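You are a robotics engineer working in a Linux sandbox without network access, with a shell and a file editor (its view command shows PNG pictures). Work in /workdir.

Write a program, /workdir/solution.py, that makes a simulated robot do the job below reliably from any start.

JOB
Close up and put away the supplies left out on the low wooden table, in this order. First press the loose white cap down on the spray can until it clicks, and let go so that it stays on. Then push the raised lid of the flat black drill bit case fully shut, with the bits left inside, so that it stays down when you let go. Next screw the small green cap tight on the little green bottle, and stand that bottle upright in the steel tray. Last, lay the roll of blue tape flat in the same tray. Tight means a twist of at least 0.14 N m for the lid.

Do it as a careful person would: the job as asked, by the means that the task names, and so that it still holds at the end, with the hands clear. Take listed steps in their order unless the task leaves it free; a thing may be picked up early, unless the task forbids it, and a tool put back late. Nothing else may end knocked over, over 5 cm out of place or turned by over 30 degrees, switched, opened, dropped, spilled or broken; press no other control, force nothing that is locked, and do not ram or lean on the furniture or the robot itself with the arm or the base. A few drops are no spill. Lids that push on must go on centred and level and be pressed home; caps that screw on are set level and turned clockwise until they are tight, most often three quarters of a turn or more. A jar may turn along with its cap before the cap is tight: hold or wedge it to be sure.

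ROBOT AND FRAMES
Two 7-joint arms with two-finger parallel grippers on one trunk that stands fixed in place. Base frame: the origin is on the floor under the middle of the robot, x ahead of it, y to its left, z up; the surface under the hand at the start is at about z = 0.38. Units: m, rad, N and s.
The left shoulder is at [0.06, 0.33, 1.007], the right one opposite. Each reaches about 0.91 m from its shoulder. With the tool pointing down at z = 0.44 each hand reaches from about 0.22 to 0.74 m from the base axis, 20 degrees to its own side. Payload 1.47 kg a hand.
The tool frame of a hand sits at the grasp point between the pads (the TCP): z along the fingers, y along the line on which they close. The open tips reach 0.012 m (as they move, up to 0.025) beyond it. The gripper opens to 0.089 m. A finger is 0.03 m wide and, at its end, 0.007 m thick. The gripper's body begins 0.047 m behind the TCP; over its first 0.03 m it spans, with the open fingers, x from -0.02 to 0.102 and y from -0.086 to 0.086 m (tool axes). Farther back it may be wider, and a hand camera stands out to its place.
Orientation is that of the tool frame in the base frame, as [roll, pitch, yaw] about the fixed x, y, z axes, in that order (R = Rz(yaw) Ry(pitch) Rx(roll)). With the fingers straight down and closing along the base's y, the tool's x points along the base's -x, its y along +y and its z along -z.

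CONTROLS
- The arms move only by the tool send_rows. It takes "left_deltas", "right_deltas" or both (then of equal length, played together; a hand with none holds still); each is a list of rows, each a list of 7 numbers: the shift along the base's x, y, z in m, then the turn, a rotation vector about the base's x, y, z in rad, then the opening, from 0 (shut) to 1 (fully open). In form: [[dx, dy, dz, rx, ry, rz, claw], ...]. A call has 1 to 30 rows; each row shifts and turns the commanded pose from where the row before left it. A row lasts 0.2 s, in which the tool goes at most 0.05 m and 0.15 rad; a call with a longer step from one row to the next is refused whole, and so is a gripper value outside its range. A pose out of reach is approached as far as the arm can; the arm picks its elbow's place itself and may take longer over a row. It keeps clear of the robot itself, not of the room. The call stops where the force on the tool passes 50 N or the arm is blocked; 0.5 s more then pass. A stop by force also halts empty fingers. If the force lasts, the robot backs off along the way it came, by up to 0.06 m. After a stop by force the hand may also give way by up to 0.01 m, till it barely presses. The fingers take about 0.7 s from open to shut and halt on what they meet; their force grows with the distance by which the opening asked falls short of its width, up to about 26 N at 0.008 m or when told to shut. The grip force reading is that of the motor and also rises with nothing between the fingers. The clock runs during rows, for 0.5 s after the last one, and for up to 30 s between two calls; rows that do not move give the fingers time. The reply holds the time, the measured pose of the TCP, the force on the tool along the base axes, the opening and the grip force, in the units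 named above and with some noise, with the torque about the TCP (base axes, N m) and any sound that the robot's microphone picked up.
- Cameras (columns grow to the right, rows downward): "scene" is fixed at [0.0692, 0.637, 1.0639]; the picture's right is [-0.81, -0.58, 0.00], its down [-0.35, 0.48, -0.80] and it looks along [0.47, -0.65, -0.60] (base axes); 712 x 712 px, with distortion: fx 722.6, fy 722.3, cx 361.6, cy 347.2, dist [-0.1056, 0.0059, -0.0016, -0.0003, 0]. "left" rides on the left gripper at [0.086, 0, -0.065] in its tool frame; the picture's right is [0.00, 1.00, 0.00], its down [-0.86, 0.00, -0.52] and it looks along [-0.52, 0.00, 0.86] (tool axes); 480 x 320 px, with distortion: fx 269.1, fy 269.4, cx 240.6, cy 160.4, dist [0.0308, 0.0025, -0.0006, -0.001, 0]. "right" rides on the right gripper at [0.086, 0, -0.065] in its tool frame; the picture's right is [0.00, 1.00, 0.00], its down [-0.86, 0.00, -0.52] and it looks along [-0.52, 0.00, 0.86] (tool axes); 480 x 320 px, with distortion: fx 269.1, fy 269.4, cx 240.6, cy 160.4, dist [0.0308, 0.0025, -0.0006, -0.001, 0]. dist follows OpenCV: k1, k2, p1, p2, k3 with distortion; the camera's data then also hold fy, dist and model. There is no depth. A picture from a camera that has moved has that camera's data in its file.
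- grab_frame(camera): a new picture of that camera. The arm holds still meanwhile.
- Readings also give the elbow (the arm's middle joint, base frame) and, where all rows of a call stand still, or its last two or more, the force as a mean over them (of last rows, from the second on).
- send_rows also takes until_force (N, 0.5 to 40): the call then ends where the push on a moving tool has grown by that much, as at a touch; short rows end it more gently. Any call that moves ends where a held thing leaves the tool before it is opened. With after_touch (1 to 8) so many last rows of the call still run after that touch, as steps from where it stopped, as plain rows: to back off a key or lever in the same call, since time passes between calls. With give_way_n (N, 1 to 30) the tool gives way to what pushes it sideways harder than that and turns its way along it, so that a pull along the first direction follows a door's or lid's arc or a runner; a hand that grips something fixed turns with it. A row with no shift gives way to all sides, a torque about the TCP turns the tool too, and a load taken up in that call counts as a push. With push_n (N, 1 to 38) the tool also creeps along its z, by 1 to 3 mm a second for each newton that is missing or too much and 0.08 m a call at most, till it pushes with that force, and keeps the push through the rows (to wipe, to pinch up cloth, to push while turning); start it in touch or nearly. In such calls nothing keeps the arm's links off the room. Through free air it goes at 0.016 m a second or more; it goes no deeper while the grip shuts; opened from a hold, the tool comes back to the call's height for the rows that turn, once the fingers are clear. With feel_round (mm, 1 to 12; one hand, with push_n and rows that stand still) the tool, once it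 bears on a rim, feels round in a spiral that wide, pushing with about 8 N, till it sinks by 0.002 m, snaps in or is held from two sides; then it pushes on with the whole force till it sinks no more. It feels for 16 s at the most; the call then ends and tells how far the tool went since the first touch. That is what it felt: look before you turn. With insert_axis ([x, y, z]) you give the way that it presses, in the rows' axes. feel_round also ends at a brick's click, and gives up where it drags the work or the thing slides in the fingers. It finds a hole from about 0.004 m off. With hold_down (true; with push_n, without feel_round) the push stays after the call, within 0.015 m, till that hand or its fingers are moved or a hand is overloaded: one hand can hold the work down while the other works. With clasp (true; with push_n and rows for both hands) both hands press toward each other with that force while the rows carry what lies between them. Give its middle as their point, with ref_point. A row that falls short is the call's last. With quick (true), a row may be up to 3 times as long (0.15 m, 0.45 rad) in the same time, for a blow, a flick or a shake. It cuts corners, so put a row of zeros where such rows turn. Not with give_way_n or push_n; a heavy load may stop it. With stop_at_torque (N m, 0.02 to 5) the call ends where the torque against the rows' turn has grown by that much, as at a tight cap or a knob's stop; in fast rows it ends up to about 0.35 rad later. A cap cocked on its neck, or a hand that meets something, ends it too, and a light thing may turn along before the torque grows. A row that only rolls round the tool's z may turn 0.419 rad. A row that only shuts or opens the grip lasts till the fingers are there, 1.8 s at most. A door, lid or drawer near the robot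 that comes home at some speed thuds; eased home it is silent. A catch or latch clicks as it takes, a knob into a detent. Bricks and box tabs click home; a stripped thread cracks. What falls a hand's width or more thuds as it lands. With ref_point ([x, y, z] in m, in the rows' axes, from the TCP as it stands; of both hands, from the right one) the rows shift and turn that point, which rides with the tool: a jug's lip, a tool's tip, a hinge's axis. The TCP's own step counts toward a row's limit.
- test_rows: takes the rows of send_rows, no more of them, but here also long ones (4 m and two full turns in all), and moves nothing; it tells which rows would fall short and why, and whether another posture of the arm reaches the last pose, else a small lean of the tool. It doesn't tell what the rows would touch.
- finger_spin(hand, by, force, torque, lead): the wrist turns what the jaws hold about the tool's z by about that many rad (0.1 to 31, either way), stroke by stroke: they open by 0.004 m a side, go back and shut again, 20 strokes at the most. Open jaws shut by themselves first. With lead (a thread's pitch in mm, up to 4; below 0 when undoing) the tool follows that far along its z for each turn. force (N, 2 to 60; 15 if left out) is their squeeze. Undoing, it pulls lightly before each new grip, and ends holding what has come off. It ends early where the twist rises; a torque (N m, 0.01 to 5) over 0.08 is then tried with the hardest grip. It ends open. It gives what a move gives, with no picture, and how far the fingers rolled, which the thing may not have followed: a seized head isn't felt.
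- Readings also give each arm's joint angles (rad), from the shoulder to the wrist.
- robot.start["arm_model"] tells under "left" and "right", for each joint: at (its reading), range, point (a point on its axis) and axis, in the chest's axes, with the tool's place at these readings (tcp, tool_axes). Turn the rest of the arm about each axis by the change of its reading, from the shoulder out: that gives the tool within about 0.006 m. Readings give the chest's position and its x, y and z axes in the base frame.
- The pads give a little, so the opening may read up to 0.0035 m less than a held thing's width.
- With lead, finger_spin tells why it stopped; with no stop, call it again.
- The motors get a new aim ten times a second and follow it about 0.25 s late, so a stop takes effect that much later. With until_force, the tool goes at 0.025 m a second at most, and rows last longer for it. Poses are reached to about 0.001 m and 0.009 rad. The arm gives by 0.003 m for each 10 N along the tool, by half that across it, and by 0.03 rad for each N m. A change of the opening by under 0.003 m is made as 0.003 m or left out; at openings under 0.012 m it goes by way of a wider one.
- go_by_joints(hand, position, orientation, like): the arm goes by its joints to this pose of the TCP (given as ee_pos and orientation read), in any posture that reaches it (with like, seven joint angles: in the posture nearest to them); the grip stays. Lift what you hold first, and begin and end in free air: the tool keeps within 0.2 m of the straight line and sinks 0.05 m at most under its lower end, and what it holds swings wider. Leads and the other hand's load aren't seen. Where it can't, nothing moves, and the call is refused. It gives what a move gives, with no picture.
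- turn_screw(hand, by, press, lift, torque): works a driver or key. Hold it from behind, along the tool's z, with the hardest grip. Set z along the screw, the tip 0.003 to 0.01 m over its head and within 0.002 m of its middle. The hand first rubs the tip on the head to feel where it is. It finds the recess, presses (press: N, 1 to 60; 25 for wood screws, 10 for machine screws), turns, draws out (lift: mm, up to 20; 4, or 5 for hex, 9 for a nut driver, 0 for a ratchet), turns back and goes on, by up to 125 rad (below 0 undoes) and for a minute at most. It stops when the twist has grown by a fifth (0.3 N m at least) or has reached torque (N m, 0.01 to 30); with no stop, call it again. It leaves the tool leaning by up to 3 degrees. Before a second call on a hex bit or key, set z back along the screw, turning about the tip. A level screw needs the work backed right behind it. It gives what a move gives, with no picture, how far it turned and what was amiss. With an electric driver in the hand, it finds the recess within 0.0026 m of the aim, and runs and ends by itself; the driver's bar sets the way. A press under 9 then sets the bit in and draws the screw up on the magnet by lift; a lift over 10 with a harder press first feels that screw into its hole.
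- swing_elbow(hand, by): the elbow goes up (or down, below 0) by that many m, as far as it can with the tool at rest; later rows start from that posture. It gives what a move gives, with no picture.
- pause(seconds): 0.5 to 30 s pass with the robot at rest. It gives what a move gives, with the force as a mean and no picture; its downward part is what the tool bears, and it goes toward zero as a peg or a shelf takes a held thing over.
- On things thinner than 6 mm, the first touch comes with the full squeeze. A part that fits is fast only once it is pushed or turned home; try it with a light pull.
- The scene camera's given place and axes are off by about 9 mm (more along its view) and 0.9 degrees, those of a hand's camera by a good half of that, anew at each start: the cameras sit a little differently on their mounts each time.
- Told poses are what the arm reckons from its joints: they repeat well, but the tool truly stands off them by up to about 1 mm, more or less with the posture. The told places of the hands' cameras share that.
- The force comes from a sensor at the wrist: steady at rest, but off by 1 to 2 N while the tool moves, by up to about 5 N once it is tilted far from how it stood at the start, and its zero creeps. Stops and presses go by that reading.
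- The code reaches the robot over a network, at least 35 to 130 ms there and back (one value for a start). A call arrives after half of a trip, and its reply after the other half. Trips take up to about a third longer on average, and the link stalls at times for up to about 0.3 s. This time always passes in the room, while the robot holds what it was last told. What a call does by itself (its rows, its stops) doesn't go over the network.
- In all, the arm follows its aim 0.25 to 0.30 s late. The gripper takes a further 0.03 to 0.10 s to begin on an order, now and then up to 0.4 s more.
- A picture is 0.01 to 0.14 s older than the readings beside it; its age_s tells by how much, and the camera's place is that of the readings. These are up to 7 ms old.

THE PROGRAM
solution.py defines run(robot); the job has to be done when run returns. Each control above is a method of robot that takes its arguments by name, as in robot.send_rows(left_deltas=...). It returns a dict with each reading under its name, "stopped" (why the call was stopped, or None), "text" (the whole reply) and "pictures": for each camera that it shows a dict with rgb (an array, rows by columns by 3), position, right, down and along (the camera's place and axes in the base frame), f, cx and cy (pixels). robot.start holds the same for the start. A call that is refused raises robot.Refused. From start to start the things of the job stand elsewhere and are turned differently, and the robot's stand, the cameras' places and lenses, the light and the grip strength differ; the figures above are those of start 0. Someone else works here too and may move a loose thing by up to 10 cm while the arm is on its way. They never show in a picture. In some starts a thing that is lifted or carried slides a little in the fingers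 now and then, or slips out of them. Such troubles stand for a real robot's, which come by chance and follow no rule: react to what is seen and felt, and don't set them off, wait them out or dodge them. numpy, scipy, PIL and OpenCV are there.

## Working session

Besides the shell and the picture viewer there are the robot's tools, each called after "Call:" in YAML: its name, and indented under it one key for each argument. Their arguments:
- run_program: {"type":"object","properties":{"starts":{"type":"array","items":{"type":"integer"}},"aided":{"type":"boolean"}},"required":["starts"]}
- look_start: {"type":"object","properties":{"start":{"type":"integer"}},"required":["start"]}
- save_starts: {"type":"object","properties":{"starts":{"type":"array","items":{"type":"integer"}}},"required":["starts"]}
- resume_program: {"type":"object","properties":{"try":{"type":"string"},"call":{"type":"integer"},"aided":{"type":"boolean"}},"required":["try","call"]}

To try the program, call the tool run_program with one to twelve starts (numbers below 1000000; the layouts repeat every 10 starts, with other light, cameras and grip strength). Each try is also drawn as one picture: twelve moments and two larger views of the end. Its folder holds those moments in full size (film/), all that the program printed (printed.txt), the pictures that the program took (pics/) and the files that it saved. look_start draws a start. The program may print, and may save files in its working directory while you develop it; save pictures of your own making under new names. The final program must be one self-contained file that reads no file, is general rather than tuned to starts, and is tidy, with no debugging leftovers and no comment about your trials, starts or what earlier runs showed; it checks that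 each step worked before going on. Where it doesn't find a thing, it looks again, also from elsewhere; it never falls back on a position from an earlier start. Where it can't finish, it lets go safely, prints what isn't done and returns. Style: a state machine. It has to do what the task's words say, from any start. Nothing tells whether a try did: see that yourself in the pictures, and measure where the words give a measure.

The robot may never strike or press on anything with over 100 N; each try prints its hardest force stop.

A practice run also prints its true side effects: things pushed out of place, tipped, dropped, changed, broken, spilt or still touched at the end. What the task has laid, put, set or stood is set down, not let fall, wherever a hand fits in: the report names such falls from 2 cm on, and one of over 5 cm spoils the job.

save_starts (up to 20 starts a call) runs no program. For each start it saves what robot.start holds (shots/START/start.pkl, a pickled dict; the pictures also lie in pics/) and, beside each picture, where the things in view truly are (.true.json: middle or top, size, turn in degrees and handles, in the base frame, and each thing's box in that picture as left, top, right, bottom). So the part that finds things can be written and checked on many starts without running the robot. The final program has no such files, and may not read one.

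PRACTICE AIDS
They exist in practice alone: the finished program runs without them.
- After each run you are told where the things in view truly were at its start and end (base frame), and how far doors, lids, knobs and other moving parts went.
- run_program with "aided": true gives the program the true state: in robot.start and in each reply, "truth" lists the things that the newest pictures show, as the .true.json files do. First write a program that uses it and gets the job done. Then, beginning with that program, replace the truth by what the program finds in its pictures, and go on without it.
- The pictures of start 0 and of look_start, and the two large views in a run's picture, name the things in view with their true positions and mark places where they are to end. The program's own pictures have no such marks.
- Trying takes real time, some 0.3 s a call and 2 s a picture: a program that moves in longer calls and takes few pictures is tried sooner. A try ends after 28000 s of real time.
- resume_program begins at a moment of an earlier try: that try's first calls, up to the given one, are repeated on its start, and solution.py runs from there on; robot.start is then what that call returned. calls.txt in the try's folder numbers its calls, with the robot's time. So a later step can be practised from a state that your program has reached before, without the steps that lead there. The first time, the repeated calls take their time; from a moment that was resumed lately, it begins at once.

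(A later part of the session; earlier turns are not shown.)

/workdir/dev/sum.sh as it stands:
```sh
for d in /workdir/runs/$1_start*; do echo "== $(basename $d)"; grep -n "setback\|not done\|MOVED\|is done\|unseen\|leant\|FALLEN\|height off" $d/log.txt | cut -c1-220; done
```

```bash
cd /workdir/dev; cat parts/d_job.py
```

```text
# ---------------------------------------------------------------- the job

TRAVEL = 0.64
TILTS = (0.0, 0.15, 0.3, 0.45, 0.6)
STROKE = 0.4
TIGHT = 0.22
ELBOW_UP, ELBOW_OUT, HOLDER_ELBOWS = 0.2, 1.0, (-0.15, 0.1, -0.4, 0.35)
# Where each hand looks over the table from: x, y, the turn of its wrist, and its tilt.
OUTLOOKS = {'left': ((0.55, 0.12, 0.15, -0.05), (0.45, 0.08, 1.9, -0.3), (0.55, 0.12, 3.6, -0.1)),
            'right': ((0.33, -0.36, 0.35, -0.2), (0.39, -0.08, 1.9, -0.3), (0.49, -0.12, 3.6, -0.1))}


def yaws_of(side):
    return OUTWARD[side] * np.arange(-1.5, 5.4, 0.15)


def descent(poses, *heights):
    """Paths that come down on the poses from these heights above them."""
    return np.stack([moved(poses, up=height) for height in heights], -2)


def hold_path(spot, yaw, tilt):
    """How a slanted hand comes down behind the bottle and in round its body."""
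    grip = drawn_back(pose_of(spot + 0.068 * UP, yaw, tilt), 0.012)
    back = -heading(grip[..., 3])
    return np.stack([moved(grip, 0.03 * back, 0.22, 0.0, -0.2), moved(grip, 0.03 * back, 0.14, 0.0, -0.25),
                     moved(grip, 0.03 * back, 0.08, 0.0, -0.15), moved(grip, 0.025 * back, 0.01), grip], -2)


def screw_path(spot, yaw):
    """How the other hand, facing the one that holds, comes down on the neck and makes a stroke."""
    seated = grasp_of(GREEN_CAP, 0.0).pose_at(spot + CAP_SEAT[BOTTLE] * UP, yaw + np.pi)
    return np.stack([moved(seated, up=0.05, yaw=STROKE), moved(seated, yaw=STROKE), seated,
                     moved(seated, yaw=-STROKE)], -2)


def aside_of(hold):
    """Where the screwing hand swings its elbow out of the way of the arm that holds, and back."""
    return pose_of(np.array([0.52, hold[-1, 1] + 0.2, TRAVEL + 0.01]), hold[-1, 3] + np.pi, 0.0)


class State(enum.Enum):
    SURVEY = enum.auto()
    FETCH_WHITE_CAP = enum.auto()
    FIT_WHITE_CAP = enum.auto()
    PRESS_WHITE_CAP = enum.auto()
    SHUT_CASE = enum.auto()
    STAGE_BOTTLE = enum.auto()
    FETCH_GREEN_CAP = enum.auto()
    HOLD_BOTTLE = enum.auto()
    SEAT_GREEN_CAP = enum.auto()
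    TIGHTEN = enum.auto()
    STOW_BOTTLE = enum.auto()
    STOW_TAPE = enum.auto()
    CHECK = enum.auto()
    RECOVER = enum.auto()
    GIVE_UP = enum.auto()
    END = enum.auto()


class Job:
    def __init__(self, robot):
        self.link = Link(robot)
        self.left, self.right = Arm(self.link, 'left'), Arm(self.link, 'right')
        self.arms = (self.left, self.right)
        self.room = Room()
        self.room.parking = {arm.side: arm.home for arm in self.arms}
        self.things = self.room.things
        self.sight = Sight(robot, self.room)
        self.hold = None
        self.awkward = []
        self.clicked = self.shut = self.tight = False
        self.screwed = 0.0
        self.setbacks = 0

    def run(self):
        state = State.SURVEY
        while state is not State.END:
            print(state.name.lower().replace('_', ' '))
            try:
                state = getattr(self, state.name.lower())()
            except Setback as setback:
                print(f'  setback: {setback}')
                self.setbacks += 1
                state = State.RECOVER if self.setbacks <= 7 else State.GIVE_UP

    def open_steps(self):
        """The steps that are not done, in their order, each with the state that begins it."""
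        def stowed(name):
            return name in self.things and TRAY in self.things and self.room.in_tray(name)

        def closed(name):
            return name in self.things and self.things[name].closed

        steps = [(closed(CAN), State.FETCH_WHITE_CAP, 'the white cap is not on the can'),
                 (self.clicked, State.PRESS_WHITE_CAP, 'the white cap is not pressed home'),
                 (closed(CASE) and self.shut, State.SHUT_CASE, 'the drill bit case is not shut'),
                 (closed(BOTTLE) and self.tight, State.STAGE_BOTTLE, 'the green cap is not tight on the bottle'),
                 (stowed(BOTTLE), State.STOW_BOTTLE, 'the bottle does not stand in the tray'),
                 (stowed(TAPE), State.STOW_TAPE, 'the tape does not lie in the tray')]
        return [(state, words) for done, state, words in steps if not done]

    def next_step(self):
        return next((state for state, _ in self.open_steps()), State.CHECK)

    # -------------------------------------------------- getting there

    def other(self, arm):
        return self.right if arm is self.left else self.left

    def routes(self, arm, goal):
        """Clear ways to a pose, two at each height, the shortest first. Loads go low; empty hands go over everything."""
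        start = arm.aim
        near = apart(start, goal) < 0.04 and abs(start[3] - goal[3]) < 0.4
        lowest = min(start[2], goal[2]) if arm.load or near else min(start[2], TRAVEL) if self.hold is not None else TRAVEL
        vias = [None, *grid(np.arange(0.34, 0.6, 0.06), np.arange(-0.36, 0.37, 0.06))]
        ways = []
        for height, via in itertools.product(np.arange(lowest, max(lowest, 0.72) + 0.01, 0.03), vias):
            way = [moved(pose, up=max(0.0, height - pose[2])) for pose in (start, goal)]
            if via is not None:
                share = apart(start, via) / (apart(start, via) + apart(via, goal) + 1e-9)
                way.insert(1, np.concatenate([via, (way[0] + share * (way[1] - way[0]))[2:]]))
            ways.append((sum(apart(a, b) for a, b in zip(way, way[1:])) + 3 * height + 0.03 * len(way), height, way + [goal]))
        found = collections.Counter()
        for _, height, way in sorted(ways, key=lambda item: item[0]):
            poses = sampled([start] + way)
            if found[height] < 4 and np.isfinite(reach_cost(arm.side, poses[len(poses) // 10:])).all():
                gaps = self.room.gaps(arm.side, poses, arm.span, load=arm.load)
                gaps = np.column_stack([gaps, arm.gap_to(self.other(arm), poses)])
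                needed = np.minimum(0.025, np.minimum(gaps[0], gaps[-1]) - 0.002)
                if (gaps.min(0) > needed).all() and gaps[-1, -1] > 0:
                    found[height] += 1
                    if found[height] in (1, 4):
                        yield way

    def can_return(self, arm, path):
        """Whether an arm can follow a path, clear of the other arm, and get back to its parking place unwound."""
        back = [moved(path[-1], up=max(0.0, TRAVEL - path[-1][2])), self.room.parking[arm.side]]
        if self.hold is not None:
            back = []
        trail, links = arm.trail(arm.joints, [arm.aim, *path, *back], self.room)
        if trail is None or abs(trail[-1, 4]) > 0.6 and self.hold is None:
            return False
        other = self.other(arm)
        gaps = link_gap(links, other.chain.links(other.joints))
        return gaps.min() > min(0.02, gaps[0] - 0.005)

    def travel(self, arm, path):
        """Goes to the first pose of a path if the arm can also follow the rest. Returns whether it did."""
        for way in self.routes(arm, path[0]):
            whole = [*way, *path[1:]]
            if self.can_return(arm, whole) and self.link.fits({arm.side: arm.trial_rows(whole)}):
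                arm.go(*way)
                return True
        return False

    def find_berths(self, arm):
        """Chooses an arm's home, near its start but with room to turn, and a parking place a little farther out."""
        (yaw, offset), out = self.room.wall, OUTWARD[arm.side]
        poses = raised(arm.side, 0.42, out * np.arange(min(out * arm.start[1], 0.36), -0.2, -0.01), -0.2)
        arm.home = poses[np.argmax(offset - poses[:, :3] @ heading(yaw) > 0.16)]
        poses = raised(arm.side, 0.39, arm.home[1] + out * np.arange(0.1, -0.1, -0.01))
        self.room.parking[arm.side] = poses[np.argmax(self.room.gaps(arm.side, poses, FULL)[:, 1:].min(-1) > 0.06)]

    def park(self, arm):
        goal = self.room.parking[arm.side]
        if np.abs(arm.pose - goal).max() > 0.05 and not self.travel(arm, [goal]):
            arm.go(moved(arm.aim, up=max(0.0, 0.7 - arm.pose[2]), tilt=-arm.aim[4]))
            if not self.travel(arm, [goal]):
                print('  setback (note) by joints')  #DEV
                if arm.gap_by_joints(arm.joints, self.room) < 0.005:
                    raise Setback(f'the {arm.side} hand finds no way back')
                arm.straighten()
                arm.go(goal)

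    def make_way(self, arm):
        other = self.other(arm)
        if not other.load and not (self.hold is not None and other is self.right):
            self.park(other)

    def travel_to_best(self, options):
        """Of the options (cost, arm, path), goes to the start of the best that its arm can follow. Returns them, or None."""
        failed = []
        for cost, arm, path in sorted((o for o in options if np.isfinite(o[0])), key=lambda o: o[0]):
            if any(arm is other and np.abs((path - tried) * [10, 10, 10, 1, 3]).max() < 0.4 for other, tried in failed):
                continue
            self.make_way(arm)
            print('    try', arm.side, 'cost %.2f' % cost, path[-1])  #DEV
            if self.travel(arm, path):
                return arm, path
            failed.append((arm, path))
            if len(failed) == 10:
                break
        return None

    def unwind(self, *arms):
        """Parks both hands, and gives these arms their plain posture."""
        for arm in sorted(self.arms, key=lambda arm: -arm.pose[2]):
            self.park(arm)
        for arm in arms:
            arm.go(arm.home)
            arm.straighten()

    def reach(self, plan, what):
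        """Goes to the start of the best of a plan's options, if need be by way of the arms' plain posture."""
        chosen = self.travel_to_best(plan())
        if not chosen and self.hold is None:
            print('  setback (note) unwind', what)  #DEV
            self.unwind(*self.arms)
            chosen = self.travel_to_best(plan())
        if not chosen:
            raise NoWay(f'no clear way to the {what}')
        return chosen

    def options(self, arm, paths, width, skip=(), extra=0.0, load=None):
        """The paths as options (cost, arm, path), the best first."""
        cost = self.room.cost(arm.side, paths, width, skip, load) + extra
        cost += 0.12 * np.abs(paths[:, 0, 3] - arm.pose[3]) + np.abs(paths[:, -1, 4])
        return [(cost[i], arm, paths[i]) for i in np.argsort(cost)]

    def approach(self, name, plan):
        """Brings a hand over a thing and looks at it there, starting anew if it is not where it was."""
        for _ in range(4):
            was = self.things[name]
            arm, path = self.reach(plan, name)
            if not self.sight.find(name, [self.sight.look(arm)]):
                self.search(name, arm)
                continue
            now = self.things[name]
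            if apart(was.at, now.at) < 0.008 and abs(wrap(was.yaw - now.yaw)) < 0.1:
                return arm, moved(path, now.at - was.at)
            print('    MOVED', name, was.at, now.at)  #DEV
        raise Setback(f'the {name} does not stay put')

    def overlook(self, arm, point, twist, tilt):
        """The view, if it is to be had, from high over a place with the wrist turned by so much."""
        offsets = np.arange(-0.16, 0.17, 0.04)
        spots = grid(point[0] + offsets, point[1] + offsets, [0.74])
        poses = pose_of(spots, bearing(arm.side, spots) + OUTWARD[arm.side] * twist, tilt)[:, None]
        there = self.travel_to_best(self.options(arm, poses, FULL, extra=15 * apart(spots, point)))
        if not there: print('  setback (note) no outlook')  #DEV
        return [self.sight.look(arm)] if there else []

    def look_round(self):
        """Looks at the whole table with both hands, each from four places, and finds everything on it."""
        if not self.room.wall:
            self.sight.find_wall([self.sight.look(arm) for arm in self.arms])
            for arm in self.arms:
                self.find_berths(arm)
        views, aside = [], 0.2 * (self.setbacks % 3)
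        for arm in self.arms:
            arm.go(pose_of(arm.home[:3], arm.aim[3] + bearing(arm.side, arm.home) - bearing(arm.side, arm.aim), 0.0))
            arm.straighten()
            views.append(self.sight.look(arm))
        for arm in self.arms:
            for x, y, twist, tilt in OUTLOOKS[arm.side]:
                views += self.overlook(arm, (x, y + aside / 8), twist + aside, tilt)
            if self.travel(arm, [arm.home]):
                arm.straighten()
            self.park(arm)
        self.sight.survey(views)

    def search(self, name, arm):
        """Looks for a thing from higher up, from one side after another."""
        start, views = arm.aim, []
        for ahead, turn in ((0.0, 0.0), (0.09, 0.0), (0.03, 1.2), (0.03, -1.2), (-0.08, 0.0)):
            if self.travel(arm, [moved(start, ahead * heading(start[3]), up=0.72 - start[2], yaw=turn)]):
                views.append(self.sight.look(arm))
                if self.sight.find(name, views, anywhere=True):
                    return
        raise Setback(f'the {name} is not to be seen')

    def close_in(self, arm, name, poses, force=3.5):
        """Feels its way through poses toward a thing. Returns whether the way was free and the thing stayed put."""
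        start = self.things[name].at
        for pose in poses:
            touched = arm.feel(moved(pose, self.things[name].at - start), force=force)
            if touched or not self.sight.confirm(name, self.sight.look(arm)):
                return False
        return True

    # -------------------------------------------------- taking and setting down

    def placings(self, arm, load, points, hover):
        """Paths, at every yaw, on which a load is set on one of these points."""
        poses = load.pose_at(np.atleast_2d(points)[:, None], yaws_of(arm.side)).reshape(-1, 5)
        return descent(poses, hover, hover / 2, 0.015, 0.0)

    def take(self, name, onward, arms=None, tilts=TILTS):
        """Picks a thing up. `onward` gives the options for delivering a given load with a given arm."""
        def plan():
            options = []
            for arm, tilt in itertools.product(arms or self.arms, tilts):
                load = grasp_of(name, tilt, self.things[name].closed)
                paths = self.placings(arm, load, self.things[name].at, 0.07)
                extra, _, delivery = onward(arm, load)[0]
                extra += (4 * tilt if HEIGHT[name] < 0.03 else 0.0) + 0.06 * np.abs(paths[:, 0, 3] - delivery[0, 3])
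                extra += self.room.cost(arm.side, paths[:, -1:], load.width, [name]) / 2
                grasps = self.options(arm, paths, min(load.width + 0.024, FULL), [name], extra)
                cost, _, grasp = grasps[0]
                if np.isfinite(cost):
                    lifted = moved(grasp[-1], up=delivery[0, 2] - grasp[-1, 2])
                    trail, _ = arm.trail(arm.joints, [arm.aim, *grasp, lifted, *delivery], self.room, gap=0.02)
< truncated lines 306-437 >
...ings[CAN].closed:
            self.clicked = False
            raise Setback('the white cap did not stay on the can')
        return self.next_step()

    def press(self, arm, force, depth):
        """Presses down by steps till it snaps or the force is reached, and eases off. Returns whether it snapped."""
        rest, start = arm.read('contact_force')[2], arm.aim[2]
        while not self.link.snapped and start - arm.aim[2] < depth and arm.read('contact_force')[2] - rest < force:
            arm.nudge(up=-0.002)
        snapped = self.link.snapped
        arm.nudge(up=max(arm.pose[2] - arm.aim[2], 0.0), rows=2)
        return snapped

    def press_white_cap(self):
        top = CAP_SEAT[CAN] + HEIGHT[WHITE_CAP]

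        def plan():
            options = []
            for arm, tilt in itertools.product(self.arms, TILTS):
                tips = pose_of(self.things[CAN].at + UP * (top + 0.015 * np.sin(tilt)), yaws_of(arm.side), tilt)
                tips = moved(drawn_back(tips, tip_length(0.0)), 0.012 * np.sign(tilt) * heading(tips[:, 3]))
                options += self.options(arm, descent(tips, 0.05, 0.0), FULL, [CAN])
            return options

        arm, path = self.approach(CAN, plan)
        arm.grip(0.0)
        if arm.feel(moved(path[-1], up=-0.006)):
            snapped = self.press(arm, 30.0, 0.024)
            self.clicked = snapped or arm.pose[2] - path[-1, 2] < 0.0015
        arm.go(path[0])
        arm.grip(FULL)
        if not self.clicked:
            raise Setback('the white cap does not go home')
        return self.next_step()

    def lid_options(self):
        """Paths that begin over the case, come down behind its lid and sweep the lid shut."""
        case, options = self.things[CASE], []
        back = heading(case.yaw)
        angles = np.radians([90, 90, 90, 70, 50, 30, 15, 0])[:, None]
        lid = case.at + CASE_SIZE[0] * back + (CASE_SIZE[2] + 0.005) * UP
        lid = lid + 0.044 * (np.sin(angles) * UP - np.cos(angles) * back) + (0.012 + 0.004 * np.sin(angles)) * back
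        lid[:2] += (0.018 - 0.056 * min(np.cos(case.lid), 0.0)) * back
        lid[0] += 0.06 * UP
        lid[-1] = lid[-2] * [1, 1, 0] + (TABLE + 0.0255) * UP
        for arm, tilt, aside in itertools.product(self.arms, TILTS[:4], (-0.035, 0.0, 0.035)):
            yaws = yaws_of(arm.side)[:, None]
            sweep = pose_of(lid + aside * heading(case.yaw + np.pi / 2) + 0.015 * np.sin(tilt) * UP, yaws, tilt)
            sweep = drawn_back(sweep, tip_length(0.0))
            above = drawn_back(pose_of(case.at + CASE_SIZE[2] * UP, yaws, tilt), 0.135)
            extra = 0.5 * np.abs(np.sin(yaws[:, 0] - case.yaw)) + 15 * abs(aside) + self.room.cost(arm.side, above, FULL, [CASE])
            options += self.options(arm, np.concatenate([above, (above + sweep[:, :1]) / 2, sweep], 1), 0.0, [CASE], extra)
        return options

    def shut_case(self):
        arm, (above, _, over, behind, *arc, shut) = self.approach(CASE, self.lid_options)
        arm.grip(0.0)
        arm.go(over)
        if arm.feel(behind):
            arm.go(over)
            raise Setback('something is in the way behind the lid')
        arm.feel(*arc, force=8.0)
        touched = arm.feel(moved(shut, up=-0.006))
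        if touched:
            self.press(arm, 10.0, 0.012)
        self.shut = touched and abs(arm.pose[2] - shut[2]) < 0.004
        arm.go(moved(arm.aim, up=0.06), above)
        arm.grip(FULL)
        if not (self.sight.find(CASE, [self.sight.look(arm)]) and self.things[CASE].closed and self.shut):
            raise Setback('the lid of the case is not down')
        return self.next_step()

    def holds(self, spots, margin, worst=np.inf):
        """Yields spots, and paths to them, at which the right hand can hold the bottle while the left one screws."""
        rows = np.array([[*spot, bearing('right', spot) + off_line, tilt] for spot in spots
                         for off_line in np.arange(-0.9, -0.25, 0.075) for tilt in (0.87, 0.96)])
        spot, yaw, tilt = rows[:, :3], rows[:, 3], rows[:, 4]
        cost = 4 * np.abs(apart(spot, SHOULDER['right']) - 0.54) + np.abs(yaw - bearing('right', spot) + 0.5) + 4 * (0.96 - tilt)
        cost += self.room.cost('right', hold_path(spot, yaw, tilt), FULL, [BOTTLE])
        cost += self.room.cost('left', screw_path(spot, yaw), 0.04, [BOTTLE, GREEN_CAP, 'right'])
        if GREEN_CAP in self.things:
            cost += 60 * np.clip(0.12 - apart(spot, self.things[GREEN_CAP].at), 0, None)
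        cost += sum(10 * (apart(spot, other) < 0.03) for other in self.awkward)
        for i in np.argsort(cost)[:300]:
            if cost[i] >= worst:
                return
            hold = hold_path(spot[i], yaw[i], tilt[i])
            joints = self.hold_posture(spot[i], hold, margin)
            if joints is not None:
                print('    hold', rows[i], 'cost %.2f' % cost[i], 'rank', (cost < cost[i]).sum(), joints.round(1))  #DEV
                yield spot[i], hold, joints

    def hold_posture(self, spot, hold, margin):
        """The right arm's joints at the start of a hold that leaves the left arm room to screw, or None."""
        left, right = self.arms
        aside, strokes = aside_of(hold), screw_path(spot, hold[-1, 3])
        ready = [left.home, self.room.parking['left'], moved(aside, up=0.13), aside]
        trail, screwer = left.trail(left.chain.straight(left.home), ready, self.room)
        if trail is not None:
            joints = left.chain.swung(trail[-1], aside, ELBOW_OUT)
            _, screwer = left.trail(joints, [aside, moved(strokes[0], up=0.06), *strokes], self.room)
        for third in () if screwer is None else HOLDER_ELBOWS:
            trail, holder = right.trail(right.chain.slanted(hold[0], third), hold, self.room)
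            if trail is not None and min(right.chain.margins(trail).min(), trail[:, 5].min()) > margin:
                if min(link_gap(screwer, holder[-1]).min(), right.gap_by_joints(trail[0], self.room)) > 0.02 + margin / 15:
                    return trail[0]
        return None

    def spot_to_hold(self, spots, margin=0.22, worst=np.inf):
        """The best of these spots at which the bottle can be held in more than one way, or None."""
        ways = collections.Counter()
        for spot, _, _ in self.holds(spots, margin, worst):
            ways[tuple(spot)] += 1
            if ways[tuple(spot)] == 2:
                return tuple(spot)
        return None

    def stage_bottle(self):
        """Brings bottle and cap to where the two hands can work on them."""
        closed = self.things[BOTTLE].closed
        if not closed:
            paths = self.placings(self.left, grasp_of(GREEN_CAP, 0.0), self.things[GREEN_CAP].at, 0.07)
            if self.room.cost('left', paths, 0.05, [GREEN_CAP]).min() > 8:
                self.shift(GREEN_CAP, self.free_spots(GREEN_CAP, [0.45, 0.25]))
        if self.room.in_tray(BOTTLE) or not self.spot_to_hold([self.things[BOTTLE].at], worst=5.0):
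            self.shift(BOTTLE, self.new_spot_to_hold())
        return State.HOLD_BOTTLE if closed else State.FETCH_GREEN_CAP

    def new_spot_to_hold(self):
        for spacing, margin in ((0.02, 0.22), (0.012, 0.22), (0.012, 0.13)):
            spots = self.room.spots(spacing)
            spot = self.spot_to_hold(spots[self.room.free_radius(spots, [BOTTLE]) > RADIUS[BOTTLE] + 0.015], margin)
            if spot:
                return np.array(spot)
        raise Setback('there is no room to hold the bottle')

    def fetch_green_cap(self):
        self.take(GREEN_CAP, lambda arm, load: [(0.0, arm, arm.home[None])], [self.left], [0.0])
        return State.HOLD_BOTTLE

    def hold_bottle(self):
        arm, bottle = self.right, self.things[BOTTLE]
        self.unwind(*self.arms)
        self.park(self.left)
        self.awkward.append(bottle.at)
        _, path, joints = next(itertools.chain(self.holds([bottle.at], 0.2), self.holds([bottle.at], 0.08)), [None] * 3)
        if path is None:
            raise Setback('the bottle cannot be held where it stands')
        arm.take_up(path[0], joints)
        self.hold = path
        for pose in self.hold[1:3]:
            arm.go(pose)
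            if not self.sight.confirm(BOTTLE, self.sight.look(arm), 0.012):
                raise Setback('the bottle is not where it stood')
            self.things[BOTTLE] = bottle
        if arm.feel(*self.hold[3:], force=5.0):
            raise Setback('the holding hand met something')
        arm.settle(self.hold[-1])
        if abs(arm.grip(0.0) - 2 * RADIUS[BOTTLE]) > 0.005:
            raise Setback('the bottle is not between the fingers')
        self.awkward.pop()
        self.sight.faint.add(BOTTLE)
        if not self.travel(self.left, [aside_of(self.hold)]):
            raise Setback('the screwing hand cannot get ready')
        self.left.swing(ELBOW_OUT)
        return State.SEAT_GREEN_CAP if self.left.load else State.TIGHTEN

    def let_bottle_go(self):
        left, right = self.arms
        if left.pose[2] < 0.7 and self.travel(left, [aside_of(self.hold)]):
            left.swing(ELBOW_UP)
        self.park(left)
        path, self.hold = self.hold, None
        self.sight.faint.discard(BOTTLE)
        right.grip(FULL)
        right.go(*[pose for pose in path[-2::-1] if pose[2] > right.pose[2]])
        right.straighten()
        self.unwind(left)

    def neck_options(self):
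        return [(0.0, self.left, screw_path(self.things[BOTTLE].at, self.hold[-1, 3]))]

    def seat_green_cap(self):
        def settle(height):
            if 0.004 < height < 0.014:
                arm.nudge(rows=2, push_n=8, feel_round=4)
            return abs(arm.foot[2] - TABLE - CAP_SEAT[BOTTLE]) < 0.004

        arm = self.left
        self.put_on(arm, BOTTLE, self.neck_options, 0.02, settle)
        self.things[BOTTLE].at = np.append(arm.foot[:2], TABLE)
        self.things[BOTTLE].closed, self.screwed = True, 0.0
        arm.grip(0.04)
        return State.TIGHTEN

    def tighten(self):
        arm = self.left
        path = screw_path(self.things[BOTTLE].at, self.hold[-1, 3])
        if apart(arm.pose, path[0]) > 0.01:
            _, path = self.approach(BOTTLE, self.neck_options)
            arm.grip(0.04)
        start, twist = path[1], 0.0
        for _ in range(14):
            sunk = 0.0025 * min(self.screwed / 4.7, 1.0)
            arm.settle(moved(start, up=-0.0005 - sunk))
            rest = arm.read('torque')[2]
            if abs(arm.grip(0.0) - 2 * RADIUS[GREEN_CAP]) > 0.003:
                raise Setback('the green cap is not between the fingers')
            stopped = twist > 0.08 or arm.nudge(-0.0004, -2 * STROKE, 8, stop_at_torque=0.13)
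            twist = arm.read('torque')[2] - rest
            while (stopped or twist > 0.08) and twist < TIGHT and start[3] - arm.pose[3] < 2 * STROKE + 0.1:
                arm.nudge(yaw=-0.04)
                twist = arm.read('torque')[2] - rest
            self.screwed += start[3] - arm.pose[3]
            print('    screwed %.2f twist %.2f holder %.2f' % (self.screwed, twist, self.right.read('torque')[2]))  #DEV
            arm.grip(0.04)
            if twist >= TIGHT:
                break
        else:
            raise Setback('the green cap does not get tight')
        if self.screwed < 2.5:
            raise Setback('the green cap is cocked')
        self.tight = True
        arm.go(moved(arm.aim, up=0.07))
        self.let_bottle_go()
        return self.next_step()

    def tray_points(self, name):
        """Places on the tray's floor for a thing, clear of the walls and of what lies there."""
        tray = self.things[TRAY]
        x, y = np.subtract(TRAY_FLOOR[:2], RADIUS[name] + 0.005)
        inward, across = (np.arange(4) * 0.004, np.linspace(-y, y, 5)) if name == TAPE else ([0.0], [-y / 2, 0.0, y / 2])
        local = grid(np.outer([-1, 1], np.subtract(x, inward)).ravel(), across, [TRAY_FLOOR[2]])
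        return tray.at + local @ turned(tray.yaw).T

    def tray_options(self, arm, load, points, extra):
        paths = self.placings(arm, load, points, 0.04)
        return self.options(arm, paths, load.release, (), np.repeat(extra, len(paths) // len(points)), load)

    def room_for_tape(self, point):
        """What it would cost to lay the tape in the tray with the bottle standing on this point."""
        bottle = self.things.get(BOTTLE)
        self.things[BOTTLE] = Thing(BOTTLE, point, closed=True)
        points = self.tray_points(TAPE)
        points = points[apart(points, point) > 0.06]
        cost = min(self.tray_options(arm, grasp_of(TAPE, 0.0), points, np.zeros(len(points)))[0][0] for arm in self.arms)
        self.things.pop(BOTTLE)
        if bottle:
            self.things[BOTTLE] = bottle
        return min(cost, 50.0)

    def stow(self, name):
        def choices():
            points = self.tray_points(name)
            if name == TAPE:
                points = points[apart(points, self.things[BOTTLE].at) > 0.055]
            extra = np.array([0.0 if name == TAPE else self.room_for_tape(point) for point in points])
            return points, extra + sum(30 * np.exp(-apart(points, point) / 0.008) for point in blocked)

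        blocked = []
        places = choices()
        arm = self.fetch(name, lambda arm, load: self.tray_options(arm, load, *places), TRAY)
        for _ in range(3):
            _, path = self.approach(TRAY, lambda: self.tray_options(arm, arm.load, *choices()))
            if self.set_down(arm, path, TRAY):
                if not self.room.in_tray(name):
                    raise Setback(f'the {name} is not in the tray')
                return self.next_step()
            blocked.append(arm.foot)
        raise Setback(f'the {name} does not come down on the floor of the tray')

    def stow_bottle(self):
        return self.stow(BOTTLE)

    def stow_tape(self):
        return self.stow(TAPE)

    def check(self):
        self.unwind()
        self.look_round()
        if self.open_steps():
            raise Setback(self.open_steps()[0][1])
        print('the job is done')
        return State.END

    def free_hands(self):
        for arm in self.arms:
            if not arm.load and not (arm is self.right and self.hold is not None):
                arm.grip(max(arm.width, arm.read('opening') + 0.012))
        if self.hold is not None:
            self.let_bottle_go()
        for arm in self.arms:
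            if arm.load:
                self.set_on_table(arm, self.free_spots(arm.load.name, [max(arm.pose[0], 0.42), arm.pose[1]]))
        for arm in self.arms:
            self.park(arm)
            arm.grip(FULL)

    def recover(self):
        self.free_hands()
        return State.SURVEY

    def give_up(self):
        try:
            self.free_hands()
        except Setback as setback:
            print(f'  setback: {setback}')
        for _, words in self.open_steps():
            print(f'not done: {words}')
        return State.END


def run(robot):
    Job(robot).run()
```

```bash
cd /workdir/dev; sed -n 300,440p parts/d_job.py
```

```text
                extra += self.room.cost(arm.side, paths[:, -1:], load.width, [name]) / 2
                grasps = self.options(arm, paths, min(load.width + 0.024, FULL), [name], extra)
                cost, _, grasp = grasps[0]
                if np.isfinite(cost):
                    lifted = moved(grasp[-1], up=delivery[0, 2] - grasp[-1, 2])
                    trail, _ = arm.trail(arm.joints, [arm.aim, *grasp, lifted, *delivery], self.room, gap=0.02)
                    print('      grasp', arm.side, tilt, 'cost %.2f' % cost, 'yaws', grasp[0, 3].round(2), delivery[0, 3].round(2), None if trail is None else (np.abs(trail[:, 5]).min().round(2), trail[-1].round(1)))  #DEV
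                    options += [(cost + (4.0 if trail is None else max(abs(trail[-1, 4]) - 1.0, 0.0)), arm, path) for cost, _, path in grasps]
            return options

        for _ in range(3):
            self.left.width = self.right.width = FULL
            arm, path = self.approach(name, plan)
            load = grasp_of(name, path[-1, 4], self.things[name].closed)
            arm.width = min(load.width + 0.024, FULL)
            if self.close_in(arm, name, path[1::2]):
                arm.settle(load.pose_at(self.things[name].at, path[-1, 3]))
                width = arm.grip(0.0)
                if -0.2 * load.width - 0.002 < width - load.width < 0.008 and self.lift(arm, replace(load, width=width)):
                    return arm
                arm.grip(load.width + 0.024)
            arm.go(moved(arm.aim, up=path[0, 2] - arm.aim[2]))
        raise Setback(f'the {name} cannot be gripped')

    def lift(self, arm, load):
        """Lifts what the fingers have shut on. Returns whether it came along; else it is back on the table."""
        thing, grasp = self.things.pop(load.name), arm.aim
        arm.load = replace(load, foot=(thing.at - arm.pose[:3]) @ arm.axes * [1, 0, 1])
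        self.sight.look(arm, resting=True)
        arm.go(moved(grasp, up=0.025))
        self.sight.look(arm)
        if arm.foot[2] - thing.at[2] > 0.017:
            return True
        arm.feel(grasp, force=3.0)
        self.things[load.name] = thing
        return False

    def lower(self, arm, point, yaw, clearance, base=None):
        """Lowers the load on a point, which may lie on another thing. Returns whether something bore it."""
        arm.settle(arm.load.pose_at(point + clearance * UP, yaw))
        view = self.sight.look(arm)
        if base:
            was = self.things[base].at
            if not self.sight.confirm(base, view):
                return False
            point = point + self.things[base].at - was
        arm.settle(arm.load.pose_at(point + clearance * UP, yaw))
        touched = arm.feel(arm.load.pose_at(point - 0.012 * UP, yaw), force=3.0)
        if abs(arm.foot[2] - point[2]) > 0.003:
            self.sight.look(arm)
        print('    lowered', touched, 'height %.1f' % (1000 * (arm.foot[2] - point[2])))  #DEV
        return touched

    def set_down(self, arm, path, base=None):
        """Sets the load down at the end of a path, lets go and draws back. Returns whether it came down there."""
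        load = arm.load
        point = path[-1, :3] + tool_axes(path[-1]) @ load.foot
        point[2] = TABLE + (TRAY_FLOOR[2] if base else 0.0)
        touched = self.lower(arm, point, path[-1, 3], 0.03, base)
        tips = spheres_at(arm.side, arm.pose, load.width)[0][:, 2].min() - 0.004
        if not touched or min(arm.foot[2], tips) - point[2] > (0.005 if base else 0.012):
            arm.go(moved(arm.aim, up=max(0.0, path[0, 2] - arm.aim[2])))
            return False
        self.things[load.name] = Thing(load.name, np.append(arm.foot[:2], point[2]), closed=load.closed)
        arm.grip(load.release)
        arm.go(moved(arm.aim, up=0.07))
        arm.grip(FULL)
        view = self.sight.look(arm)
        if base:
            self.sight.find(base, [view])
        if not self.sight.find(load.name, [view], expected=True):
            raise Setback(f'the {load.name} is not where it was put')
        return True

    def table_options(self, arm, load, spots):
        return self.options(arm, self.placings(arm, load, spots, 0.03), load.release, load=load)

    def set_on_table(self, arm, spots):
        name = arm.load.name
        for _ in range(3):
            _, path = self.reach(lambda: self.table_options(arm, arm.load, spots), f'place for the {name}')
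            if self.set_down(arm, path):
                return
        raise Setback(f'the {name} cannot be set down')

    def fetch(self, name, onward, goal):
        """Picks a thing up for delivery. If no one grip serves for both, it is first moved nearer to its goal."""
        try:
            return self.take(name, onward)
        except NoWay:
            print('  setback (note) relay', name)  #DEV
            self.shift(name, self.free_spots(name, self.things[goal].at, 8))
            return self.take(name, onward)

    def shift(self, name, spots):
        """Moves a thing to one of these places on the table."""
        self.set_on_table(self.take(name, lambda arm, load: self.table_options(arm, load, spots)), spots)

    def free_spots(self, name, near, count=4):
        spots = self.room.spots(0.02)
        roomy = np.minimum(self.room.free_radius(spots, [name]) - RADIUS[name], 0.04)
        return spots[np.argsort(apart(spots, near) - 8 * roomy)[:count]]

    # -------------------------------------------------- states

    def survey(self):
        self.look_round()
        if ONLY_SURVEY: return State.END  #DEV
        return self.next_step()

    def can_options(self, arm, load):
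        paths = self.placings(arm, load, self.things[CAN].at + CAP_SEAT[CAN] * UP, 0.06)
        return self.options(arm, paths, FULL, [CAN], load=load)

    def fetch_white_cap(self):
        self.fetch(WHITE_CAP, self.can_options, CAN)
        return State.FIT_WHITE_CAP

    def put_on(self, arm, body, plan, clearance, settle):
        """Lowers the cap in hand till it sits on its can or bottle; `settle` helps it if it stays too high."""
        name = arm.load.name
        for _ in range(3):
            _, path = self.approach(body, plan)
            seat = TABLE + CAP_SEAT[body]
            if self.lower(arm, np.append(self.things[body].at[:2], seat), path[0, 3], clearance, body):
                if settle(arm.foot[2] - seat):
                    return
            arm.go(moved(arm.aim, up=max(0.0, path[0, 2] - arm.aim[2])))
        raise Setback(f'the {name} does not come down on the {body}')

    def fit_white_cap(self):
        arm = next(arm for arm in self.arms if arm.load)
        self.put_on(arm, CAN, lambda: self.can_options(arm, arm.load), 0.04, lambda height: abs(height) < 0.009)
        self.clicked = self.press(arm, 17.0, 0.014)
        arm.grip(FULL)
        self.things[CAN].closed = True
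        arm.go(moved(arm.aim, up=0.07))
        if not self.sight.find(CAN, [self.sight.look(arm)]) or not self.things[CAN].closed:
            self.clicked = False
            raise Setback('the white cap did not stay on the can')
        return self.next_step()
```

Call:
run_program:
  starts: [109,179,108,105,110,112]

```text
start 109: the program ran to its end; ended at 426 s after 309 calls; force stops 0; side effects: none; picture: runs/041_start109/film.png
truly, at the start (base frame, m): spray can middle [0.502, -0.241, 0.469], turned 53.0 degrees; drill bit case lid middle [0.545, 0.01, 0.428], turned to 100.0 degrees (shut 0.0, open 120.0); empty oil bottle middle [0.665, 0.084, 0.444], turned -69.0 degrees; bolt dish top [0.299, -0.017, 0.384], turned -21.0 degrees; insulating tape middle [0.43, 0.12, 0.389], turned -90.0 degrees; lid middle [0.57, 0.25, 0.388], turned -90.0 degrees; job sheet middle [0.556, 0.136, 0.381], its own corners [[0.511, 0.214, 0.38], [0.466, 0.119, 0.381], [0.6, 0.057, 0.38], [0.645, 0.152, 0.38]], 100% lying open; drill bit middle [0.51, 0.015, 0.387], turned -90.0 degrees; drill bit middle [0.496, 0.02, 0.387], turned -90.0 degrees; drill bit middle [0.524, 0.01, 0.387], turned -90.0 degrees; drill bit case middle [0.51, 0.01, 0.39], turned -90.0 degrees
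truly, at the end (base frame, m): spray can middle [0.501, -0.239, 0.469], turned 55.0 degrees; drill bit case lid middle [0.51, 0.009, 0.403], turned to -0.0 degrees (shut 0.0, open 120.0); empty oil bottle middle [0.253, -0.01, 0.448], turned 58.0 degrees; bolt dish top [0.299, -0.017, 0.384], turned -21.0 degrees; insulating tape middle [0.319, -0.029, 0.393], turned -47.0 degrees; lid middle [0.501, -0.239, 0.553], turned 24.0 degrees; lid middle [0.253, -0.01, 0.508], turned -17.0 degrees
truly, parts that move: drill bit case lid turns from 0 (shut) to 120 (open) degrees: 100 at the start, -0 to 100 on the way, -0 at the end

start 179: the program ran to its end; ended at 424 s after 311 calls; force stops 0; side effects: none; picture: runs/041_start179/film.png
truly, at the start (base frame, m): spray can middle [0.502, -0.241, 0.469], turned 53.0 degrees; drill bit case lid middle [0.545, 0.01, 0.428], turned to 100.0 degrees (shut 0.0, open 120.0); empty oil bottle middle [0.665, 0.084, 0.444], turned -69.0 degrees; bolt dish top [0.299, -0.017, 0.384], turned -21.0 degrees; insulating tape middle [0.43, 0.12, 0.389], turned -90.0 degrees; drill bit middle [0.496, 0.02, 0.387], turned -90.0 degrees; job sheet middle [0.556, 0.135, 0.381], its own corners [[0.511, 0.214, 0.38], [0.466, 0.119, 0.381], [0.6, 0.057, 0.38], [0.645, 0.152, 0.38]], 100% lying open; drill bit middle [0.51, 0.015, 0.387], turned -90.0 degrees; drill bit case middle [0.51, 0.01, 0.39], turned -90.0 degrees; drill bit middle [0.524, 0.01, 0.387], turned -90.0 degrees; box bolt middle [0.322, 0.018, 0.39], turned -56.0 degrees; lid middle [0.57, 0.25, 0.388], turned -90.0 degrees; box bolt middle [0.276, 0.036, 0.39], turned -56.0 degrees; parts tray middle [0.299, -0.017, 0.392], turned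 -21.0 degrees
truly, at the end (base frame, m): spray can middle [0.501, -0.241, 0.469], turned 54.0 degrees; drill bit case lid middle [0.51, 0.009, 0.403], turned to -0.0 degrees (shut 0.0, open 120.0); empty oil bottle middle [0.258, -0.002, 0.448], turned 128.0 degrees; bolt dish top [0.299, -0.017, 0.384], turned -21.0 degrees; insulating tape middle [0.316, -0.028, 0.393], turned 36.0 degrees; lid middle [0.501, -0.241, 0.553], turned 23.0 degrees; lid middle [0.258, -0.002, 0.508], turned 109.0 degrees; job sheet middle [0.556, 0.135, 0.381], its own corners [[0.511, 0.214, 0.38], [0.466, 0.119, 0.381], [0.6, 0.057, 0.38], [0.645, 0.152, 0.38]], 100% lying open
truly, parts that move: drill bit case lid turns from 0 (shut) to 120 (open) degrees: 100 at the start, -0 to 100 on the way, -0 at the end

start 108: the program ran to its end; ended at 425 s after 313 calls; force stops 0; side effects: none; picture: runs/041_start108/film.png
truly, at the start (base frame, m): spray can middle [0.598, -0.285, 0.469], turned -28.0 degrees; drill bit case lid middle [0.545, -0.19, 0.428], turned to 100.0 degrees (shut 0.0, open 120.0); empty oil bottle middle [0.726, -0.116, 0.444], turned 1.0 degrees; bolt dish top [0.361, -0.234, 0.384], turned 147.0 degrees; insulating tape middle [0.395, -0.079, 0.389], turned -22.0 degrees; lid middle [0.28, -0.37, 0.406], turned -90.0 degrees; box bolt middle [0.372, -0.291, 0.39], turned 112.0 degrees; lid middle [0.57, 0.05, 0.388], turned -90.0 degrees; box bolt middle [0.331, -0.263, 0.39], turned 112.0 degrees; job sheet middle [0.556, -0.065, 0.381], its own corners [[0.511, 0.014, 0.38], [0.466, -0.081, 0.381], [0.6, -0.143, 0.38], [0.645, -0.048, 0.38]], 100% lying open; parts tray middle [0.361, -0.234, 0.392], turned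 147.0 degrees; drill bit case middle [0.51, -0.19, 0.39], turned -90.0 degrees; drill bit middle [0.524, -0.19, 0.387], turned -90.0 degrees; drill bit middle [0.496, -0.18, 0.387], turned -90.0 degrees; drill bit middle [0.51, -0.185, 0.387], turned -90.0 degrees
truly, at the end (base frame, m): spray can middle [0.598, -0.285, 0.469], turned -28.0 degrees; drill bit case lid middle [0.51, -0.19, 0.403], turned to -0.0 degrees (shut 0.0, open 120.0); empty oil bottle middle [0.403, -0.251, 0.448], turned -25.0 degrees; bolt dish top [0.361, -0.234, 0.384], turned 147.0 degrees; insulating tape middle [0.335, -0.22, 0.393], turned -125.0 degrees; lid middle [0.403, -0.251, 0.508], turned -146.0 degrees; lid middle [0.598, -0.285, 0.553], turned 45.0 degrees; box bolt middle [0.372, -0.291, 0.39], turned 112.0 degrees; box bolt middle [0.331, -0.263, 0.39], turned 112.0 degrees
truly, parts that move: drill bit case lid turns from 0 (shut) to 120 (open) degrees: 100 at the start, -0 to 100 on the way, -0 at the end

start 105: the program ran to its end; ended at 423 s after 304 calls; force stops 0; side effects: none; picture: runs/041_start105/film.png
truly, at the start (base frame, m): spray can middle [0.597, -0.023, 0.469], turned -78.0 degrees; drill bit case lid middle [0.545, 0.06, 0.428], turned to 100.0 degrees (shut 0.0, open 120.0); empty oil bottle middle [0.656, 0.16, 0.444], turned 107.0 degrees; bolt dish top [0.356, 0.036, 0.384], turned 92.0 degrees; insulating tape middle [0.43, 0.17, 0.389], turned -90.0 degrees; lid middle [0.57, 0.3, 0.388], turned -90.0 degrees; lid middle [0.28, -0.12, 0.406], turned -90.0 degrees; box bolt middle [0.317, -0.006, 0.39], turned 57.0 degrees; parts tray middle [0.356, 0.036, 0.392], turned 92.0 degrees; drill bit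 case middle [0.51, 0.06, 0.39], turned -90.0 degrees; drill bit middle [0.524, 0.06, 0.387], turned -90.0 degrees; drill bit middle [0.51, 0.065, 0.387], turned -90.0 degrees; drill bit middle [0.496, 0.07, 0.387], turned -90.0 degrees; box bolt middle [0.314, 0.044, 0.39], turned 57.0 degrees; job sheet middle [0.556, 0.185, 0.381], its own corners [[0.511, 0.264, 0.38], [0.466, 0.169, 0.381], [0.601, 0.107, 0.38], [0.645, 0.202, 0.38]], 100% lying open
truly, at the end (base frame, m): spray can middle [0.598, -0.023, 0.469], turned -78.0 degrees; drill bit case lid middle [0.511, 0.058, 0.403], turned to -0.0 degrees (shut 0.0, open 120.0); empty oil bottle middle [0.368, -0.008, 0.448], turned 20.0 degrees; bolt dish top [0.356, 0.036, 0.384], turned 92.0 degrees; insulating tape middle [0.353, 0.07, 0.393], turned 48.0 degrees; lid middle [0.368, -0.008, 0.508], turned -10.0 degrees; lid middle [0.598, -0.023, 0.553], turned -4.0 degrees; box bolt middle [0.317, -0.006, 0.39], turned 57.0 degrees
truly, parts that move: drill bit case lid turns from 0 (shut) to 120 (open) degrees: 100 at the start, -0 to 100 on the way, -0 at the end

start 110: the program ran to its end; ended at 437 s after 320 calls; force stops 0; side effects: none; picture: runs/041_start110/film.png
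truly, at the start (base frame, m): spray can middle [0.383, -0.396, 0.469], turned 67.0 degrees; drill bit case lid middle [0.545, 0.01, 0.428], turned to 100.0 degrees (shut 0.0, open 120.0); empty oil bottle middle [0.7, 0.169, 0.444], turned -156.0 degrees; bolt dish top [0.311, 0.009, 0.384], turned -5.0 degrees; insulating tape middle [0.409, 0.137, 0.389], turned -175.0 degrees; lid middle [0.28, -0.17, 0.406], turned -90.0 degrees; lid middle [0.57, 0.25, 0.388], turned -90.0 degrees; job sheet middle [0.556, 0.135, 0.381], its own corners [[0.511, 0.214, 0.38], [0.466, 0.119, 0.381], [0.6, 0.057, 0.38], [0.645, 0.152, 0.38]], 100% lying open; parts tray middle [0.311, 0.009, 0.392], turned -5.0 degrees
truly, at the end (base frame, m): spray can middle [0.383, -0.396, 0.469], turned 67.0 degrees; drill bit case lid middle [0.511, 0.008, 0.403], turned to -0.0 degrees (shut 0.0, open 120.0); empty oil bottle middle [0.267, 0.003, 0.448], turned 12.0 degrees; bolt dish top [0.311, 0.009, 0.384], turned -5.0 degrees; insulating tape middle [0.345, 0.006, 0.393], turned -123.0 degrees; lid middle [0.383, -0.396, 0.553], turned 4.0 degrees; lid middle [0.267, 0.003, 0.508], turned -2.0 degrees
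truly, parts that move: drill bit case lid turns from 0 (shut) to 120 (open) degrees: 100 at the start, -0 to 100 on the way, -0 at the end

start 112: the program ran to its end; ended at 430 s after 320 calls; force stops 0; side effects: none; picture: runs/041_start112/film.png
truly, at the start (base frame, m): spray can middle [0.37, -0.26, 0.469], turned -153.0 degrees; drill bit case lid middle [0.595, 0.06, 0.428], turned to 100.0 degrees (shut 0.0, open 120.0); empty oil bottle middle [0.72, 0.187, 0.444], turned -28.0 degrees; bolt dish top [0.405, 0.012, 0.384], turned -177.0 degrees; insulating tape middle [0.432, 0.17, 0.389], turned 88.0 degrees; lid middle [0.33, -0.12, 0.406], turned -90.0 degrees; box bolt middle [0.447, -0.027, 0.39], turned 147.0 degrees; box bolt middle [0.397, -0.03, 0.39], turned 148.0 degrees; parts tray middle [0.405, 0.012, 0.392], turned -177.0 degrees; drill bit case middle [0.56, 0.06, 0.39], turned -90.0 degrees; drill bit middle [0.574, 0.06, 0.387], turned -90.0 degrees; drill bit middle [0.56, 0.065, 0.387], turned -90.0 degrees; drill bit middle [0.546, 0.07, 0.387], turned -90.0 degrees; lid middle [0.62, 0.3, 0.388], turned -90.0 degrees; job sheet middle [0.606, 0.185, 0.381], its own corners [[0.561, 0.264, 0.38], [0.516, 0.169, 0.381], [0.651, 0.107, 0.38], [0.695, 0.202, 0.38]], 100% lying open
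truly, at the end (base frame, m): spray can middle [0.37, -0.26, 0.469], turned -153.0 degrees; drill bit case lid middle [0.561, 0.058, 0.403], turned to -0.0 degrees (shut 0.0, open 120.0); empty oil bottle middle [0.449, 0.023, 0.448], turned -164.0 degrees; bolt dish top [0.405, 0.012, 0.384], turned -177.0 degrees; insulating tape middle [0.37, 0.012, 0.393], turned 19.0 degrees; lid middle [0.37, -0.26, 0.553], turned -89.0 degrees; lid middle [0.449, 0.023, 0.508], turned -49.0 degrees
truly, parts that move: drill bit case lid turns from 0 (shut) to 120 (open) degrees: 100 at the start, -0 to 100 on the way, -0 at the end
```

```bash
cd /workdir/dev; ls ../runs | tail -10; sh sum.sh 041 2>&1 | head -40; grep -h "screwed" ../runs/041_start*/log.txt | awk '{print}' | grep -v "twist 0.0\|twist -0.0" | head -20
```

```text
039_start108
039_start109
039_start110
039_start111
041_start105
041_start108
041_start109
041_start110
041_start112
041_start179
== 041_start105
425:the job is done
== 041_start108
439:the job is done
== 041_start109
443:the job is done
== 041_start110
447:the job is done
== 041_start112
447:the job is done
== 041_start179
441:the job is done
    screwed 4.56 twist 0.22 holder -0.25
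    screwed 4.60 twist 0.22 holder -0.30
    screwed 4.58 twist 0.24 holder -0.18
    screwed 4.57 twist 0.23 holder -0.22
    screwed 4.56 twist 0.22 holder -0.23
    screwed 4.60 twist 0.23 holder -0.12
```

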